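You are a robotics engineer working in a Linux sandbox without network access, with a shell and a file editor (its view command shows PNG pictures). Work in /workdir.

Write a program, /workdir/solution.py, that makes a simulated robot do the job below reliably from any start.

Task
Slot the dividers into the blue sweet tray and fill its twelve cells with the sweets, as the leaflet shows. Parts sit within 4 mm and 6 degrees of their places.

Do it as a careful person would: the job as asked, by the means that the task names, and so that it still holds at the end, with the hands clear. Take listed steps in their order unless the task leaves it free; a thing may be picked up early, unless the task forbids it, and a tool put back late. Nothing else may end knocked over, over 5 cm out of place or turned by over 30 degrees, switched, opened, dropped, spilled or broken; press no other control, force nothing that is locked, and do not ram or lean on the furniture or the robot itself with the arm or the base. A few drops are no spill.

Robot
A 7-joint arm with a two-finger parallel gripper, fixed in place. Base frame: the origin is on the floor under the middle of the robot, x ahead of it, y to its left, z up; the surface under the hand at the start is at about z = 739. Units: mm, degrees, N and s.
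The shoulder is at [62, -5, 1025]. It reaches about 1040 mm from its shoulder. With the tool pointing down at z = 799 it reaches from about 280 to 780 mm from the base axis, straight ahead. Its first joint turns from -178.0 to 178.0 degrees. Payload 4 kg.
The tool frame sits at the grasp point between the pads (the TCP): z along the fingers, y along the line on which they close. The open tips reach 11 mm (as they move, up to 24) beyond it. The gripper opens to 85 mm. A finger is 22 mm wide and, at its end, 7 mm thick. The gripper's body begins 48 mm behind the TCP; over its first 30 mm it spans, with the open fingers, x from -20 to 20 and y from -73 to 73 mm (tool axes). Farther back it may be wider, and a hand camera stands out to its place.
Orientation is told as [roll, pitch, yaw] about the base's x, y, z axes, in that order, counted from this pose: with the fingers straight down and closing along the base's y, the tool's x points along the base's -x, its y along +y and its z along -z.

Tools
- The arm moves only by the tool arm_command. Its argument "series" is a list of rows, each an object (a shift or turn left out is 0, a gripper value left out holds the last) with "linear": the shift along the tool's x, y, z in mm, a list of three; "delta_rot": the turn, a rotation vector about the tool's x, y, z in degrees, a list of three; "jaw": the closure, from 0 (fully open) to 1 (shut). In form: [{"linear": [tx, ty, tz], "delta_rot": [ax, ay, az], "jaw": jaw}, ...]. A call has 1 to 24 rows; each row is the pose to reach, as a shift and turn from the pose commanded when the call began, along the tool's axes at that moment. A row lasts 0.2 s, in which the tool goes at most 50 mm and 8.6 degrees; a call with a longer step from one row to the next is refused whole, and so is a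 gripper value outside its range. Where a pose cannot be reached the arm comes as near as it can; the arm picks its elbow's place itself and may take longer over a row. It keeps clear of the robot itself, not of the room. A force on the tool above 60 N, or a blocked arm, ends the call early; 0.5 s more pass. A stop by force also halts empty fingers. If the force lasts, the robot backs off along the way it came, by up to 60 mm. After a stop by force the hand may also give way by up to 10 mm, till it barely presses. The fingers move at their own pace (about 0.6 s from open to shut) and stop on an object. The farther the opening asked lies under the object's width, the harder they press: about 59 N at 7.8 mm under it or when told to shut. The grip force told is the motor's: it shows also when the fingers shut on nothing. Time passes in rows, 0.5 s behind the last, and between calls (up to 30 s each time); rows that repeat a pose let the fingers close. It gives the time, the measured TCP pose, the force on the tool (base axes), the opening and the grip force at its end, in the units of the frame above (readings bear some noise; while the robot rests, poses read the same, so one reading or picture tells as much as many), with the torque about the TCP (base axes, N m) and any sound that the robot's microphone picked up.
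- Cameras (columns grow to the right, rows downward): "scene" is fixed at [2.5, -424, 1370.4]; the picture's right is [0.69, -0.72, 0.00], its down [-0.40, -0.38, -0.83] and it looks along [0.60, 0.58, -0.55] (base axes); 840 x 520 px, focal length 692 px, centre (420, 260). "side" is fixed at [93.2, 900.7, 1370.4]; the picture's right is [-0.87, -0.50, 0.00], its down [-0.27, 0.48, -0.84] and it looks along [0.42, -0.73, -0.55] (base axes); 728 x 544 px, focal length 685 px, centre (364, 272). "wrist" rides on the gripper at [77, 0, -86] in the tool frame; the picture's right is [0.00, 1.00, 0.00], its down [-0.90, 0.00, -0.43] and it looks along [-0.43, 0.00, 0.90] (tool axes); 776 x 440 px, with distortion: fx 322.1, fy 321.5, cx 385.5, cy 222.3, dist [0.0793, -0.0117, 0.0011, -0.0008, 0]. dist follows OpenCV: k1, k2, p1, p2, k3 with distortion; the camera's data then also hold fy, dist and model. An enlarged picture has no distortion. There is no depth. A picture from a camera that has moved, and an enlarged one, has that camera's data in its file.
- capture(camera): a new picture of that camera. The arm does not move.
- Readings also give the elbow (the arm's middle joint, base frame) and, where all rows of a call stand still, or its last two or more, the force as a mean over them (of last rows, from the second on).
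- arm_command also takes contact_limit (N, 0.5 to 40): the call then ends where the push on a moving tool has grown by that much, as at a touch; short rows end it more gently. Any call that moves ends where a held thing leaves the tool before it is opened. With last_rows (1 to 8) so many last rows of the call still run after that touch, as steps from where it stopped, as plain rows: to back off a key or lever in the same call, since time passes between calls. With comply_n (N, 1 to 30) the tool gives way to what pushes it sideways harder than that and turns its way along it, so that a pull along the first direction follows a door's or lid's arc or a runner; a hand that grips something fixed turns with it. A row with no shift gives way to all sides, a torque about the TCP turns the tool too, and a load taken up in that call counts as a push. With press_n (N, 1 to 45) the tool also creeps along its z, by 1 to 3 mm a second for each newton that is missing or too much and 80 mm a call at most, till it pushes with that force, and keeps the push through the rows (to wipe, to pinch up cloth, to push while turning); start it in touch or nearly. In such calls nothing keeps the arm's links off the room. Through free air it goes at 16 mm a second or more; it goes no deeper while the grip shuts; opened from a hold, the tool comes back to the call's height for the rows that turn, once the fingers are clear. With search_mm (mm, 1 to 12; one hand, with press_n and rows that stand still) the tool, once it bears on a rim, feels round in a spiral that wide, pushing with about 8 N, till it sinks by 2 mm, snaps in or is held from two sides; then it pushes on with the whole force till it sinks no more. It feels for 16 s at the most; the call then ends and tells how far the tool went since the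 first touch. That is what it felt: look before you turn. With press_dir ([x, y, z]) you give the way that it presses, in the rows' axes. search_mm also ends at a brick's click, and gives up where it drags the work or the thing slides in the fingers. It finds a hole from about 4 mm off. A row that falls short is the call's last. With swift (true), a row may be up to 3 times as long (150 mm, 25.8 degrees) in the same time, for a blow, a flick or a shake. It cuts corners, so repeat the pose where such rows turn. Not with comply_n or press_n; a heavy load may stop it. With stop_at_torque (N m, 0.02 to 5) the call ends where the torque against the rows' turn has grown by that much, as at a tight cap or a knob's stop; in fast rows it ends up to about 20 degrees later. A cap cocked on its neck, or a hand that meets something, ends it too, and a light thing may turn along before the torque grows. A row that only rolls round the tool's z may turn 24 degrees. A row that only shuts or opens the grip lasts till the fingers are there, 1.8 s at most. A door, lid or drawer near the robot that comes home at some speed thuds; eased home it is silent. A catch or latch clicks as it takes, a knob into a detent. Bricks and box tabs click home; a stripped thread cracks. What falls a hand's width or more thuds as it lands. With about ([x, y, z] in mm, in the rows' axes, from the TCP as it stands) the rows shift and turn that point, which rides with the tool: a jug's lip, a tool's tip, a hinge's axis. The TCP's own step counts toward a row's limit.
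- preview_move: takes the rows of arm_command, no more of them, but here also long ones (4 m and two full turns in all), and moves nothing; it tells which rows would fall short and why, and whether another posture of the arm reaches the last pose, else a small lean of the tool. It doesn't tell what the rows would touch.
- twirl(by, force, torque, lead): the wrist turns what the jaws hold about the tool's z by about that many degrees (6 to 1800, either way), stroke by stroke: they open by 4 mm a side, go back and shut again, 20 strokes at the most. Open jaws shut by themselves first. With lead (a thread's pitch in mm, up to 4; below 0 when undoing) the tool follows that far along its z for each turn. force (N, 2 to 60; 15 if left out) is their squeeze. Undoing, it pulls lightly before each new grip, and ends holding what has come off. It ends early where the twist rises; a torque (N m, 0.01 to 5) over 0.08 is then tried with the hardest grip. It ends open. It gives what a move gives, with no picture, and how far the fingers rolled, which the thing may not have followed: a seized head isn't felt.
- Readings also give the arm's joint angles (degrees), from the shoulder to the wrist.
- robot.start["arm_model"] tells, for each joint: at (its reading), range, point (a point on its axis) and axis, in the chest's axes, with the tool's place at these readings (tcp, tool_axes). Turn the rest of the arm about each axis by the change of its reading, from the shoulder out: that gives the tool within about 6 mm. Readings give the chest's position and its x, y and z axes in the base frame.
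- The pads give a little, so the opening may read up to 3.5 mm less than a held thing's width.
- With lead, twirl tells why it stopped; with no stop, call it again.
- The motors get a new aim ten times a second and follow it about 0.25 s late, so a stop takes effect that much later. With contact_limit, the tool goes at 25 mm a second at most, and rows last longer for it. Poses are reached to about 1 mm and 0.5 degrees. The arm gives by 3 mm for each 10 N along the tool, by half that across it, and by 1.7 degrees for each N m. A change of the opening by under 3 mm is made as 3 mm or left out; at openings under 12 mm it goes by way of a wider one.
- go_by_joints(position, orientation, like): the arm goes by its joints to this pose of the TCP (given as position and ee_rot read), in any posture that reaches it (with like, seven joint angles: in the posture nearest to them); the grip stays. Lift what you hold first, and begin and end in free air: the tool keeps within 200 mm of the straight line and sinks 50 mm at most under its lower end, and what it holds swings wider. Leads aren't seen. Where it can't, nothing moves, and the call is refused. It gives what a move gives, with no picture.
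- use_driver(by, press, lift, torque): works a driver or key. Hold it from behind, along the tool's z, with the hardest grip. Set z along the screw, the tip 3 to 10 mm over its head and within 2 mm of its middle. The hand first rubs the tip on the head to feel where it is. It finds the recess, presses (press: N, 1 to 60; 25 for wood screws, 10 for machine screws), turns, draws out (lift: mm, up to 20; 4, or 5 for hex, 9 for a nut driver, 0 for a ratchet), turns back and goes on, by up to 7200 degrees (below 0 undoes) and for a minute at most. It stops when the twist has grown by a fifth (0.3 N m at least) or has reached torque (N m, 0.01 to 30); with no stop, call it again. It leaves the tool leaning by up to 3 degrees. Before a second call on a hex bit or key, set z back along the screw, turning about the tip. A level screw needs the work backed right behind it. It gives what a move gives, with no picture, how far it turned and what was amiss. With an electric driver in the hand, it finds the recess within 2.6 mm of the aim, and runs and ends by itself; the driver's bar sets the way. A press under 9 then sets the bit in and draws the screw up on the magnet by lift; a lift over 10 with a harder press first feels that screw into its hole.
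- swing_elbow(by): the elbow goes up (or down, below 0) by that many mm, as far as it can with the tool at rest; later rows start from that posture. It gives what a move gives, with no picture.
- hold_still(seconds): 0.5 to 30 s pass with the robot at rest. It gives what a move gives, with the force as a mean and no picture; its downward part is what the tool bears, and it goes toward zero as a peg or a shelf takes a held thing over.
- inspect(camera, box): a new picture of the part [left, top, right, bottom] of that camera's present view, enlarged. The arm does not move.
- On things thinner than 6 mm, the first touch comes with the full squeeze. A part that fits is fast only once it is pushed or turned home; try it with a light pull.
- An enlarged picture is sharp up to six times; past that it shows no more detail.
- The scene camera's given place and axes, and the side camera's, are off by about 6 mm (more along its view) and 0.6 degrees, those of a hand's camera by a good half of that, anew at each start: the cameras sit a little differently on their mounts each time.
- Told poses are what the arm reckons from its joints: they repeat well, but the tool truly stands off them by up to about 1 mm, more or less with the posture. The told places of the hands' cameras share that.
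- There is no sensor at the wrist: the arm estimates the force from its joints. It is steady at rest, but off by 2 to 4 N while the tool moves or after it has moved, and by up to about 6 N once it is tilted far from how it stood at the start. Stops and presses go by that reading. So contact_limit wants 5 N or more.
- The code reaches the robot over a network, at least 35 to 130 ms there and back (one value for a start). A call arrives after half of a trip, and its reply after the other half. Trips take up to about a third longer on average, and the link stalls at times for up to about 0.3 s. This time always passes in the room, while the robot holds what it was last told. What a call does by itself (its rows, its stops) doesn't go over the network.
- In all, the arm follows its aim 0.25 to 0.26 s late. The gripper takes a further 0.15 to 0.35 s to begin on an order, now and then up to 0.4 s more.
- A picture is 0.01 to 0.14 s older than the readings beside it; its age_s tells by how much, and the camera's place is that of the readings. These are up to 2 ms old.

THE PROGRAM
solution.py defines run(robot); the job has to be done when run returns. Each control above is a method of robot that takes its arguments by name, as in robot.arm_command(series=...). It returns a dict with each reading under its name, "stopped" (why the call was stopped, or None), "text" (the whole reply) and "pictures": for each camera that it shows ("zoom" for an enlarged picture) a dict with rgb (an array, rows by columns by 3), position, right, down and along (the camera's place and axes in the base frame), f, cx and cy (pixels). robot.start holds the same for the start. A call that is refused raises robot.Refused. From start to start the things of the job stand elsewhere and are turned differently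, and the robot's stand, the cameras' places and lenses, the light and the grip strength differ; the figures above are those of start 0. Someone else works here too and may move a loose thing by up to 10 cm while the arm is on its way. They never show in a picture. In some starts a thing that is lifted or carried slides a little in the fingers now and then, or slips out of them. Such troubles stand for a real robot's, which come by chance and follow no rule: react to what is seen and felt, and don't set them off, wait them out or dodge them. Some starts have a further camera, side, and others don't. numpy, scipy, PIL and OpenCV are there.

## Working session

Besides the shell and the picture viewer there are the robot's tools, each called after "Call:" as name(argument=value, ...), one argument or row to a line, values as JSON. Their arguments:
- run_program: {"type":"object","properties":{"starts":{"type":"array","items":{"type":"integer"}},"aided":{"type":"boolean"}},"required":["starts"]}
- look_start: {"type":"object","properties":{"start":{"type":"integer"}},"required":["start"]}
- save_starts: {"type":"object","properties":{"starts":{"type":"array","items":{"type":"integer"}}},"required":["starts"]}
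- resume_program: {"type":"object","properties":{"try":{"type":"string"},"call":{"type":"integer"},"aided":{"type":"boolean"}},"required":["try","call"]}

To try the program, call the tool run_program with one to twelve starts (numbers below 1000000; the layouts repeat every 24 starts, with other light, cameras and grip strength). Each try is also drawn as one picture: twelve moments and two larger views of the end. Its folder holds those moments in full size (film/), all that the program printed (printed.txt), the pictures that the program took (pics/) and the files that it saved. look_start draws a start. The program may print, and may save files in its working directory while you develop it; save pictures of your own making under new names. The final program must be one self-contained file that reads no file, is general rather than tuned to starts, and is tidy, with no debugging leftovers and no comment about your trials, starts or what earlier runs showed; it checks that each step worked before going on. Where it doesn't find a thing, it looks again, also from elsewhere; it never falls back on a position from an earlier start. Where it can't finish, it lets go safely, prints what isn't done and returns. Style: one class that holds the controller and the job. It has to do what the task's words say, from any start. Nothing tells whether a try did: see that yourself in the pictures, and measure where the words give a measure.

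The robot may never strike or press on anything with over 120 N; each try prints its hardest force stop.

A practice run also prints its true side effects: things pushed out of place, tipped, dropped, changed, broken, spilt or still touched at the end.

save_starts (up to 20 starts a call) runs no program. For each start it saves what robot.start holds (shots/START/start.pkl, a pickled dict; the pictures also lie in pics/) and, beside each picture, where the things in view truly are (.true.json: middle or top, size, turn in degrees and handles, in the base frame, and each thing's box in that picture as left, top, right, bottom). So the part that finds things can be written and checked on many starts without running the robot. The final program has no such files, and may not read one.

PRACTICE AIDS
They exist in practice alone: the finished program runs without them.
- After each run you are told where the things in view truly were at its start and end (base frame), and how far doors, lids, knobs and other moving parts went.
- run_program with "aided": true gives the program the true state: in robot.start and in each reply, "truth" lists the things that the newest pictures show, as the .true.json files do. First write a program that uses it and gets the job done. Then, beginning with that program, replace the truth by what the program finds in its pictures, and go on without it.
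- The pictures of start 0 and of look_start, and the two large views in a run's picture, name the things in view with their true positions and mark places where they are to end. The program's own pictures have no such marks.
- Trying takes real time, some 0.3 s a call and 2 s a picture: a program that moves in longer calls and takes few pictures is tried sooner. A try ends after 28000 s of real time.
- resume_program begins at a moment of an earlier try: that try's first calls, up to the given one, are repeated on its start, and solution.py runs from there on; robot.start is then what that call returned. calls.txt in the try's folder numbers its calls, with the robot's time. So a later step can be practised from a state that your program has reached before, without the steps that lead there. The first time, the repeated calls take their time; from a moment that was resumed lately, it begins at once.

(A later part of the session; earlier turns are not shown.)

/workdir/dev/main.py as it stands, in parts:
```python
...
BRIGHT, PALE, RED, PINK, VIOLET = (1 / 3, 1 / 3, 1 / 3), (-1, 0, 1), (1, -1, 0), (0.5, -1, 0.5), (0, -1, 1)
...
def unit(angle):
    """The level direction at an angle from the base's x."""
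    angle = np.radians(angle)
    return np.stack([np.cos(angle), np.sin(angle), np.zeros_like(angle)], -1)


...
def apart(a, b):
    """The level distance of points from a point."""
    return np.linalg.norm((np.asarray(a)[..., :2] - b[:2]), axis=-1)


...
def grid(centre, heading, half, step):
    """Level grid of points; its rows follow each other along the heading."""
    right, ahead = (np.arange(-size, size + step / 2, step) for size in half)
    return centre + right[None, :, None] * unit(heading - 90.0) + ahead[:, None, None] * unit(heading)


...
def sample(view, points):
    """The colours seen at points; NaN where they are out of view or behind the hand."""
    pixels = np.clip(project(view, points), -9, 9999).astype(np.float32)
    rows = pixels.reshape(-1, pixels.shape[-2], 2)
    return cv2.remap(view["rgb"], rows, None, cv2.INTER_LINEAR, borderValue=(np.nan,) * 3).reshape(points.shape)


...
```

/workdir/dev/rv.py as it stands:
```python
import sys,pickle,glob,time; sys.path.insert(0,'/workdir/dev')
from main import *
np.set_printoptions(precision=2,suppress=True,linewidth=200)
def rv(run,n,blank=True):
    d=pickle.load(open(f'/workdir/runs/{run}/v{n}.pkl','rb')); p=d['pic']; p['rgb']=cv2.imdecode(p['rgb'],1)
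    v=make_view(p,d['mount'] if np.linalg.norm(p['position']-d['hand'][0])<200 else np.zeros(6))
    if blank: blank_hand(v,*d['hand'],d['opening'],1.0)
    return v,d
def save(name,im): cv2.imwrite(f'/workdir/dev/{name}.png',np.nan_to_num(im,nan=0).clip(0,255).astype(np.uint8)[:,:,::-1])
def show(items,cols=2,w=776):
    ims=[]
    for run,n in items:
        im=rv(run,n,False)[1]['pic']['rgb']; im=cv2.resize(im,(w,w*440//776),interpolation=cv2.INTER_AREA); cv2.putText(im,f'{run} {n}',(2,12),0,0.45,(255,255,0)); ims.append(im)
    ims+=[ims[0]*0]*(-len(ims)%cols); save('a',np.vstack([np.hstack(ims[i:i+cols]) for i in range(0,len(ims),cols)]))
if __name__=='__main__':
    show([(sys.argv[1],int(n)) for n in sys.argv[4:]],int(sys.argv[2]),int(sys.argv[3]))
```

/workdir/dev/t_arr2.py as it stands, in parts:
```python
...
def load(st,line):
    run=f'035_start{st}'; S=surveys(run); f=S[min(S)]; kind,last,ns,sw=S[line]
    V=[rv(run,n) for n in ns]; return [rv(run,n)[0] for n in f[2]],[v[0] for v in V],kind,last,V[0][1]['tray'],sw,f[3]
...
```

View /workdir/dev/a.png

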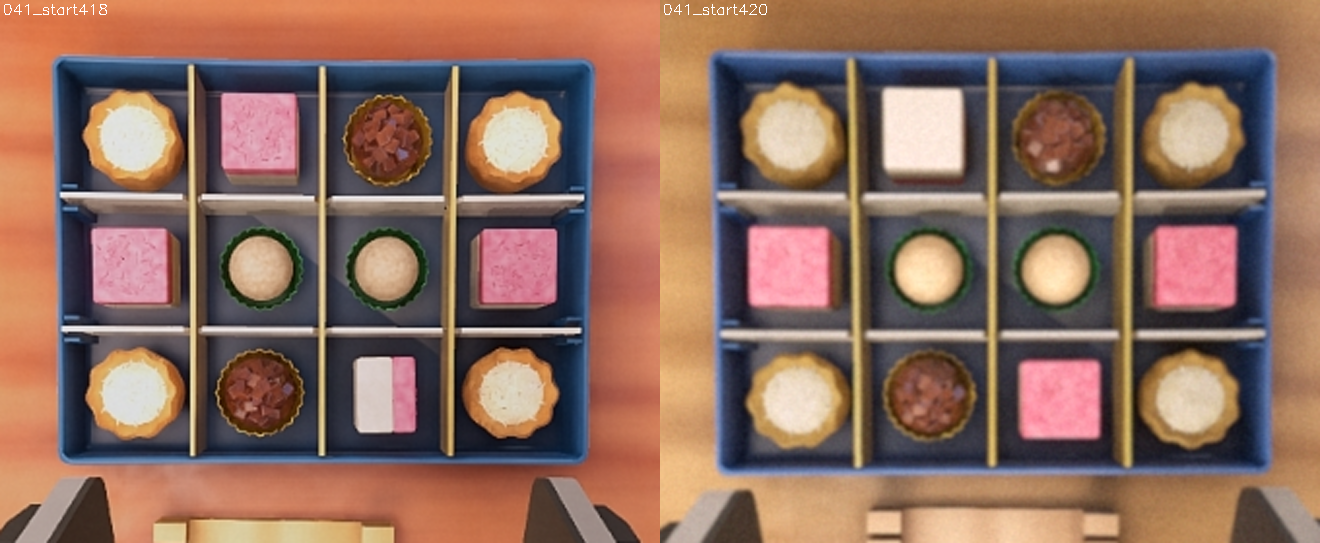

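```bash
cd /workdir/dev && export OMP_NUM_THREADS=1 && cat > t_pk.py <<'EOF'
from rv import *
import re
rows=[]
for d in sorted(sum([glob.glob(f'/workdir/runs/{r}_start*') for r in sys.argv[1:]],[])):
    run=d.split('/')[-1]; L=open(d+'/log.txt').read().split('\n'); ns=[]; want=False
    for l in L:
        if re.search(r'> (choose_sweet square|settle square|check_cells|find_body square)',l): want=l.split()[1]
        elif want and 'capture wrist' in l: ns.append((int(re.search(r'#(\d+)',l).group(1)),want)); want=False
    for n,why in ns:
        v,D=rv(run,n)
        for t in D['truth'] or []:
            if 'square' not in t['name']: continue
            top=np.r_[t['centre'][:2],t['foot_top_z'][1]-1]
            if apart(top,v['eye'])>110 or 10<t['tilt']%90<80: continue
            rgb=sample(v,top+unit(np.arange(0,360,22.5))[:,None]*np.array([9,10,11,12.])[:,None]).mean(1)
            if np.isnan(rgb).any(): continue
            rows.append((run,n,why,t['tilt'],rgb))
pickle.dump(rows,open('/workdir/data/pk.pkl','wb'))
EOF
time timeout 500 python3 t_pk.py 034 037 039 041; cat > t_pk2.py <<'EOF'
from rv import *
rows=pickle.load(open('/workdir/data/pk.pkl','rb'))
for run in sorted({r[0] for r in rows}):
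    f=lambda r:np.sort(np.log(r[4]+8)@np.float32(PINK))[1:6].mean()
    up=[f(r) for r in rows if r[0]==run and r[3]<10]; o=[(int(r[3]),round(float(f(r)),2)) for r in rows if r[0]==run and r[3]>10]
    if up: print(run[:4]+run[9:],np.percentile(up,[0,50,100]).round(2),sorted(set(o))[-4:],end=' | ')
EOF
python3 t_pk2.py
```

```text
034_214 [0.25 0.32 0.36] [] | 034_215 [0.09 0.16 0.18] [] | 034_216 [0.23 0.25 0.26] [(90, -0.04)] | 034_217 [0.04 0.13 0.24] [(90, 0.0)] | 034_218 [0.24 0.27 0.32] [(90, 0.0)] | 037_226 [0.18 0.23 0.3 ] [] | 037_227 [0.24 0.32 0.37] [] | 037_229 [0.18 0.26 0.32] [(90, 0.0), (90, 0.03)] | 037_230 [0.26 0.32 0.41] [(90, 0.0)] | 037_231 [0.12 0.18 0.22] [(90, -0.04), (180, -0.06), (180, -0.0)] | 037_232 [0.22 0.25 0.33] [(90, -0.02)] | 037_233 [0.14 0.24 0.28] [] | 039_234 [0.24 0.3  0.33] [] | 039_235 [0.25 0.3  0.37] [] | 039_236 [0.13 0.17 0.2 ] [] | 039_237 [0.3  0.32 0.34] [] | 039_238 [0.16 0.19 0.3 ] [] | 039_239 [0.13 0.2  0.23] [] | 039_240 [0.09 0.13 0.2 ] [] | 039_241 [0.21 0.26 0.38] [] | 039_242 [0.26 0.3  0.32] [] | 039_243 [0.27 0.32 0.35] [] | 039_244 [0.21 0.29 0.36] [] | 039_245 [0.18 0.21 0.29] [] | 041_412 [0.22 0.26 0.33] [] | 041_413 [0.13 0.14 0.22] [] | 041_414 [-0.07  0.19  0.22] [] | 041_415 [0.1  0.21 0.31] [] | 041_416 [0.15 0.19 0.24] [] | 041_417 [0.16 0.2  0.23] [] | 041_418 [0.2  0.25 0.31] [(90, 0.02)] | 041_419 [0.24 0.26 0.27] [] | 041_420 [0.2  0.26 0.32] [(180, -0.01), (180, 0.01)] | 041_421 [0.15 0.21 0.26] [] | 041_423 [0.   0.05 0.12] [(90, -0.0)] | 
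real	0m7.139s
user	0m5.591s
sys	0m0.270s
```

```bash
cd /workdir/dev && export OMP_NUM_THREADS=1 && cat > t_pk3.py <<'EOF'
from rv import *
rows=pickle.load(open('/workdir/data/pk.pkl','rb'))
f=lambda r:np.sort(np.log(r[4]+8)@np.float32(PINK))[1:6].mean()
up=sorted([r for r in rows if r[3]<10],key=f)[:24:2]; o=sorted([r for r in rows if r[3]>10],key=lambda r:-f(r))[:12]
ims=[]
for r in up+o:
    v,D=rv(r[0],r[1])
    for t in D['truth']:
        if 'square' not in t['name']: continue
        top=np.r_[t['centre'][:2],t['foot_top_z'][1]-1]
        if np.allclose(sample(v,top+unit(np.arange(0,360,22.5))[:,None]*np.array([9,10,11,12.])[:,None]).mean(1),r[4]): break
    im=np.nan_to_num(sample(v,grid(top,0.,(32.5,32.5),.4))).astype(np.uint8).copy()
    cv2.putText(im,f'{r[0][-3:]} {r[1]} t{r[3]:.0f} {f(r):.2f}',(2,12),0,0.42,(0,0,0)); cv2.putText(im,str(np.median(r[4],0).astype(int)),(2,158),0,0.42,(0,0,0)); ims.append(im)
ims+=[ims[0]*0]*(-len(ims)%8); save('a',np.vstack([np.hstack(ims[i:i+8]) for i in range(0,len(ims),8)]))
EOF
python3 t_pk3.py
```

```text
(no output)
```

View /workdir/dev/a.png

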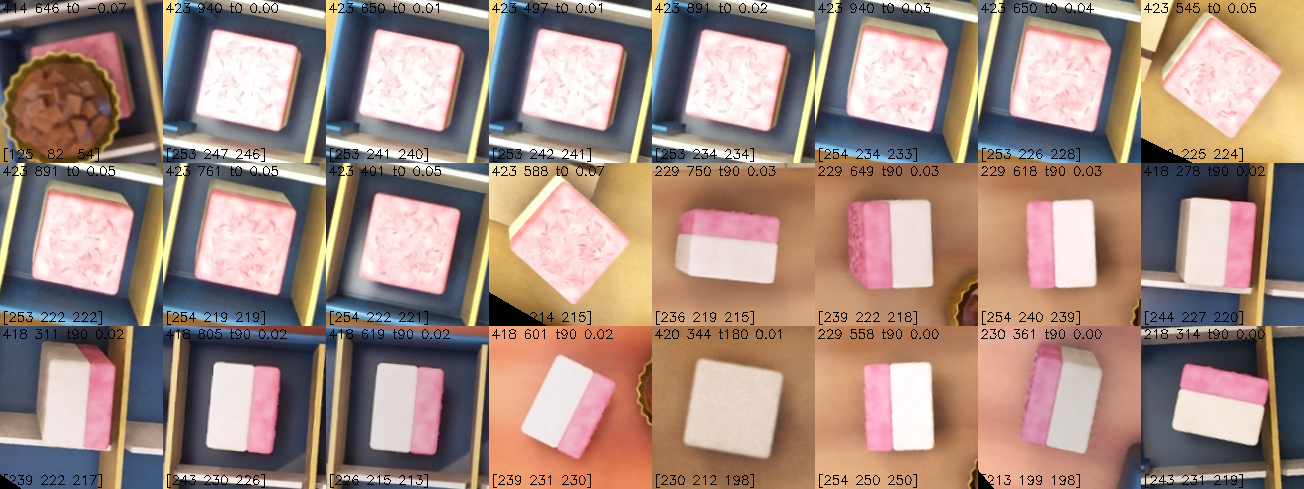

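```bash
cd /workdir; dev/L 041 415 783 812 170 | grep -v "HELD\|cap$\|arm 1 "; echo; dev/L 041 419 598 612 170; echo; dev/L 041 422 632 708 170 | grep -v "cap$"
```

```text
 > take_sweet {square [762. 194.6 737.8] 11.0} (-0.5 1)
 < plan_grasp [757.1 195. 782.2 -4. 15. 0.] room 3.28 turn -19.6
 #392 arm 8 [757.1 195.4 802.7] F [-0.1 -0.9 1.] op 53.2 0 j [19 60 4 55 3 51 -23] 
 #393 arm 6 [757.1 195.4 782.6] F [0.5 0.8 0.3] op 53.2 0.1 j [19 61 4 55 3 48 -24] 
 < measure ([761.7 194.7 737.8] 9.87) off [-0.2 0. 0.]
 #400 hol 0 [757.1 194.5 782.2] F [0.9 0. -0.1] op 38.0 17.4 j [19 61 4 56 3 48 -23] 
 < pinch None
 #401 arm 6 [757.4 194.2 822.8] F [-0.5 -1.2 -4.4] op 38.4 21.7 j [19 58 4 53 3 54 -23] 
 < measure ([767.3 191.4 778.4] -8.56) off [5.2 -2. 0.]
 < holding True load [-2.6 0. 47.]
 < take_sweet True
 > set_down {square [762. 194.6 737.8] 11.0} 15.0
 #403 arm 4 [750.3 136.7 824.7] F [0.2 -0.4 -5.8] op 38.4 22.2 j [9 55 -3 62 4 48 -2] 
 #404 arm 10 [751.5 137.4 814.9] F [1. 0.6 0.2] op 38.4 21.3 j [9 55 -3 63 4 45 -2] STOP stopped in row 6: the force on the tool chang
 < set_down [759.5 138.3 737.8]
 > choose_sweet square (-0.5 1)
 #406 arm 6 [725.9 131.4 831.4] F [0.4 -0.3 0.2] op 84.8 0.1 j [9 47 -3 82 4 26 -3] 
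 < measure ([758.1 123.4 737.8] 44.1) off [-1.4 0.1 0.]
 < choose_sweet {square [758.1 123.4 737.8] 44.1}
 > take_sweet {square [758.1 123.4 737.8] 44.1} (-0.5 1)

 < find_body ([286.8 389.1 766.9] R86/140) at [-100.4 -190.4 21.3] err [1.8 -0.9 0.9] tilt 84
 < plan_body_grasp (0 ([280.2 394.6 777.1 139.8 -40. 0.] 43.4 53.4))
 #309 arm 21 [280.3 394.8 816.6] F [-1.3 -1.3 2.1] op 53.2 0.2 j [100 53 30 89 12 61 55] 
 #310 arm 12 [280. 394.5 777.2] F [-1.4 -0.9 1.7] op 53.2 0.2 j [100 57 30 90 10 57 54] 
 #311 arm 1 [280. 394.5 777.3] F [-1.3 -0.9 1.7] op 50.4 0 j [100 57 30 90 10 57 54] 
 #312 arm 1 [280. 394.5 777.3] F [-1.4 -0.9 1.8] op 47.3 0 j [100 57 30 90 10 57 54] 
 #313 arm 1 [279.9 394.5 777.3] F [-1.4 -0.9 1.8] op 44.4 0.1 j [100 57 30 90 10 57 54] 
 #314 arm 1 [279.9 394.6 777.5] F [-1.6 -0.7 2.2] op 39.2 0.8 j [100 57 30 90 10 57 54] 
 #315 arm 1 [279.7 394.7 776.8] F [-2. -1.1 2.3] op 39.2 6 j [100 57 30 90 10 57 54] STOP stopped in row 1: the held thing left the too
 #316 arm 1 [279.7 395. 776.4] F [-1.9 -1.7 2.] op 37.2 0.1 j [100 57 30 90 10 57 54] STOP stopped in row 1: the held thing left the too
 #317 hol 0 [279.7 395. 776.5] F [-1.9 -1.8 1.9] op 37.6 0.4 j [100 57 30 90 10 57 54] 
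 < pinch None
 > stand_up tart [286.8 389.1 766.9] R86/140
 #318 arm 9 [279.9 395.4 833.2] F [-1.6 -0.6 0.4] op 37.6 0.8 j [100 51 30 89 12 63 56] 
 > set_down None 45 0

 < fit_body (0.615 [483.7 269.5 743.6] R180/-70 -1.09 2.95 -0.00)
 < fit_body (0.615 [483.7 269.5 743.5] R180/-53 -0.83 3.03 -0.00)
 < fit_body (0.614 [483.7 269.4 743.3] R180/42 1.22 2.89 0.00)
 #319 arm 13 [696.4 11.4 825.] F [-2.8 -0.2 0.8] op 85.3 0 j [4 43 4 93 -4 18 0] 
 #321 arm 15 [822.7 -41.5 822.9] F [-5.2 -0.8 4.3] op 85.7 0.1 j [-33 78 -53 41 9 57 77] 
 #322 arm 6 [746.3 -61.4 940.5] F [-2.1 -0.3 2.4] op 85.3 0.1 j [-44 63 -56 59 5 58 72] 
 > take_posture -2.92
 #323 go_ 0 [489.5 -21.9 1045.3] F [-0.3 0. 0.9] op 85.3 0.1 j [-2 17 0 86 0 76 0] 
 < take_posture None
 #324 arm 17 [821.8 -40. 821.5] F [-5.5 -1. 3.1] op 86.0 0.4 j [-29 74 -35 42 -11 57 86] 
 #326 arm 7 [752.9 -94.8 819.9] F [-3.2 0.2 0.9] op 85.3 0.2 j [-34 65 -31 55 -7 55 84] 
 < fit_body (0.174 [839.3 -41. 740.4] R0/146 0.00 -0.00 -1.99)
 < fit_body (0.165 [835.3 -41.3 741.] R0/110 -0.00 -0.00 -2.35)
 < fit_body (0.173 [839.5 -42. 741.] R0/174 0.00 -0.00 -2.20)
 #328 arm 24 [497.7 381.2 835.4] F [-1.1 -0.7 0.7] op 85.3 0.1 j [51 40 15 92 -15 33 7] 
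 #330 arm 7 [587.7 381.5 846.1] F [-2.2 -0.3 1.3] op 85.3 0.1 j [42 53 15 61 -14 62 8] 
 #332 arm 7 [559.4 297.1 835.7] F [-1.5 -0.3 0.7] op 85.3 0.1 j [37 40 12 92 -18 34 20] 
 < track_tray True [633.7 396.6 730.2 16.2] err [1.7 -0.4 0.2 0.2]
 < fit_body (0.0478 [588.1 402.3 754.7] R66/21 -1.56 -0.36 -2.44)
 < fit_body (0.0339 [609.1 407.5 755.] R67/-168 -0.83 -1.03 1.56)
 < fit_body (0.0546 [588.5 400.5 754.7] R64/14 -0.79 0.86 -0.88)
 < find_body ([483.7 269.5 743.5] R180/-53) at [80.2 -179.5 13.3] err [1.7 0.5 2.5] tilt 180
 < plan_body_grasp (0 ([492.2 266. 760.5 -22.5 -40. 0.] 42.1 52.1))
 #334 arm 18 [492. 266.5 800.3] F [-0.6 -0.2 2.] op 52.6 0 j [24 64 16 58 -36 94 -25] 
 #335 arm 12 [492.2 265.8 760.5] F [-0.1 -0.6 2.7] op 52.6 0 j [24 68 17 58 -37 91 -23] 
 #336 arm 1 [492.2 265.8 760.5] F [-0.3 -0.7 2.6] op 48.2 0.1 j [24 68 17 58 -37 91 -23] 
 #337 arm 1 [492.2 265.8 760.5] F [-0.1 -0.6 2.8] op 44.3 0.1 j [24 68 17 58 -37 91 -23] 
 #338 arm 1 [492.2 265.8 760.5] F [0. -0.6 2.8] op 41.8 0.4 j [24 68 17 58 -37 91 -23] 
 #339 arm 1 [492.4 265.9 760.] F [-1.1 0.1 2.] op 40.7 0 j [24 68 17 58 -37 91 -23] STOP stopped in row 1: the held thing left the too
 #340 arm 1 [492.5 265.9 760.1] F [-1.1 -0.1 2.2] op 38.2 0.8 j [24 68 17 58 -37 91 -23] 
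 #341 hol 0 [492.5 265.9 760.1] F [-1.1 0. 2.2] op 38.2 0.9 j [24 68 17 58 -37 91 -23] 
 < pinch None
 > stand_up tart [483.7 269.5 743.5] R180/-53
 #342 arm 9 [492.3 265.8 817.1] F [-0.3 -0.4 0.7] op 38.2 0.5 j [24 63 17 58 -36 95 -25] 
 > set_down None 55 0 (-80 80) (480 620)
 #343 arm 18 [481.2 286. 801.4] F [-0.8 0.5 0.4] op 38.2 0.4 j [95 78 66 88 -14 53 -93] 
 #344 arm 10 [481.1 284.7 760.6] F [-1. 0.8 0.1] op 38.2 0.4 j [94 82 64 87 -16 51 -95] 
 #345 arm 1 [481.1 284.7 760.6] F [-1.1 0.8 -0.1] op 51.8 0.1 j [94 82 64 87 -16 51 -95] 
 #346 arm 6 [480.9 284.8 800.4] F [-1.3 -0.6 0.8] op 51.8 0.1 j [95 78 66 88 -14 53 -93] 
 < set_down [492.8 272.3 730.2]
 < stand_up [492.8 272.3 730.2]
 #347 arm 3 [481.1 284.7 810.7] F [-1.9 0. -0.3] op 51.8 0.1 j [95 77 67 89 -13 53 -93] 
 > find_body tart ([492.8 272.3 730.2] [483.7 269.5 743.5])
 #348 swi 0 [481.4 284.9 810.9] F [0.5 0.5 -0.3] op 51.8 0 j [67 58 9 87 48 66 -141] SHORT out of reach, approached as far as the arm can: row 1
 #349 arm 20 [396.1 272.6 831.9] F [-2.4 -0.7 -0.3] op 85.3 0.1 j [16 31 -32 121 51 24 -56] 
 #351 arm 7 [484.6 267.4 842.6] F [-0.9 1.9 -0.1] op 85.3 0 j [5 44 -44 96 40 50 -33] 
 #353 arm 7 [450.9 184.6 832.2] F [-0.8 -0.8 1.2] op 85.3 0 j [-4 33 -38 120 49 24 -39] 
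 < fit_body (0.466 [491.6 268.6 750.4] R87/-53 0.59 1.46 -0.85)
 < fit_body (0.461 [491.7 268.5 750.5] R87/-53 -0.71 1.79 -1.96)
 < fit_body (0.463 [491.6 268.6 750.3] R87/-53 1.64 -0.30 1.30)
 #355 arm 7 [386. 269.2 832.5] F [0. 0. 0.3] op 85.3 0.1 j [15 31 -34 121 51 25 -57] 
 #357 arm 7 [475.2 264.5 843.1] F [-1.7 0.2 0.6] op 85.3 0.1 j [4 43 -44 98 39 49 -33] 
 #359 arm 7 [442.4 181.4 832.6] F [-0.7 0.5 1.3] op 85.3 0.1 j [-4 32 -38 122 49 24 -38] 
 < fit_body (0.473 [491.9 268.7 750.5] R86/-50 0.62 1.42 -0.73)
 < fit_body (0.467 [491.8 268.7 750.5] R86/-50 1.47 -1.46 2.20)
 < fit_body (0.474 [491.8 268.8 750.7] R87/-49 1.11 1.04 -0.07)
 < find_body None
 < retrieve_sweet None
 < take_stock None
 > bring_sweet tart (1.5 -1)
 > choose_sweet tart (1.5 -1)
 < choose_sweet None
 < bring_sweet False
 > let_go
```

```bash
cd /workdir; for a in "414 659" "415 446" "416 559" "416 852" "417 1132" "420 1285" "420 1459" "416 996" "417 739"; do set -- $a; echo "== $a"; dev/L 041 $1 $(($2-2)) $2 125 | sed 's/ j \[.*\]//'; done
```

```text
== 414 659
 < plan_grasp [510.2 5.1 766.6 0. 5. 0.] room 60.6 turn -0.654
 #327 arm 7 [509.7 4.8 796.1] F [-0.8 1. 0.7] op 54.2 0.1 
 #328 arm 7 [509.9 5.1 767.9] F [0.2 0.2 1.7] op 54.2 0.2 STOP stopped in row 7: the force on the t
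== 415 446
 < plan_grasp [517.1 319.6 771.9 -15. 20. 0.] room 50.9 turn -50.0
 #233 arm 13 [517. 319.5 801.3] F [-0.5 0.5 0.4] op 54.0 0.1 
 #234 arm 7 [516.9 320.6 775.3] F [-1.4 0.4 0.7] op 54.0 0.2 STOP stopped in row 7: the force on the
== 416 559
 < plan_grasp [520.8 121.3 781. 15. 5. 0.] room 27.0 turn 0.254
 #286 arm 7 [521. 121.1 810.2] F [-2.3 -0.7 0.7] op 54.3 0 
 #287 arm 7 [520.5 121. 784.5] F [-1. -0.4 2.4] op 54.3 0.1 STOP stopped in row 7: the force on th
== 416 852
 < plan_grasp [557.7 119.2 781.4 15. 10. 0.] room 38.6 turn 1.53
 #441 arm 6 [557.4 118.9 810.4] F [-0.6 -0.3 0.3] op 54.3 0 
 #442 arm 7 [557.9 119.1 785.1] F [0.4 -1.3 2.2] op 54.3 0.5 STOP stopped in row 7: the force on the
== 417 1132
 < plan_grasp [535.2 450.8 777.9 135. 10. 0.] room 0.685 turn 91.5
 #537 arm 20 [534.9 450.8 807.8] F [-1.2 2.1 -0.1] op 51.3 0 
 #538 arm 7 [535.6 451.5 790.9] F [0.9 0.4 0.8] op 51.3 0 STOP stopped in row 6: the force on the t
== 420 1285
 < plan_grasp [618.7 251.5 782.1 0. 10. 0.] room 5.58 turn -24.2
 #591 arm 9 [618.5 251.4 811.6] F [0. 0.2 -0.1] op 50.4 0.4 
 #592 arm 8 [619.7 251.6 799.4] F [1.7 1.5 1.] op 50.0 0.2 STOP stopped in row 6: the force on the 
== 420 1459
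 < plan_grasp [618.6 251.7 782.1 0. 10. 0.] room 5.13 turn -24.3
 #667 arm 9 [618.6 252.1 812.] F [0.8 1. -0.5] op 50.4 0 
 #668 arm 8 [619.5 251.8 799.5] F [1.6 0.8 1.4] op 50.4 0.4 STOP stopped in row 6: the force on th
== 416 996
 HELD pink coconut square [-2.4 -1.3 29.] tilt 0 yaw 0.495
 < measure ([786.4 39.9 757.9] -12.4) off [5. -0.6 0.]
 #510 arm 2 [777.5 40.8 797.] F [-2.1 -0.5 1.9] op 34.7 4.9 STOP stopped in row 2: the force on the
== 417 739
 < track_tray True [645.6 323.2 744. 9.] err [-1.4 1.2 0. -0.]
 #365 arm 5 [695.5 361.8 827.1] F [0.9 1.4 -3.] op 35.0 18.4 
 #366 arm 8 [696.2 362.3 798.4] F [1.3 1.2 1.1] op 35.0 18.7 STOP stopped in row 8: the force on t
```

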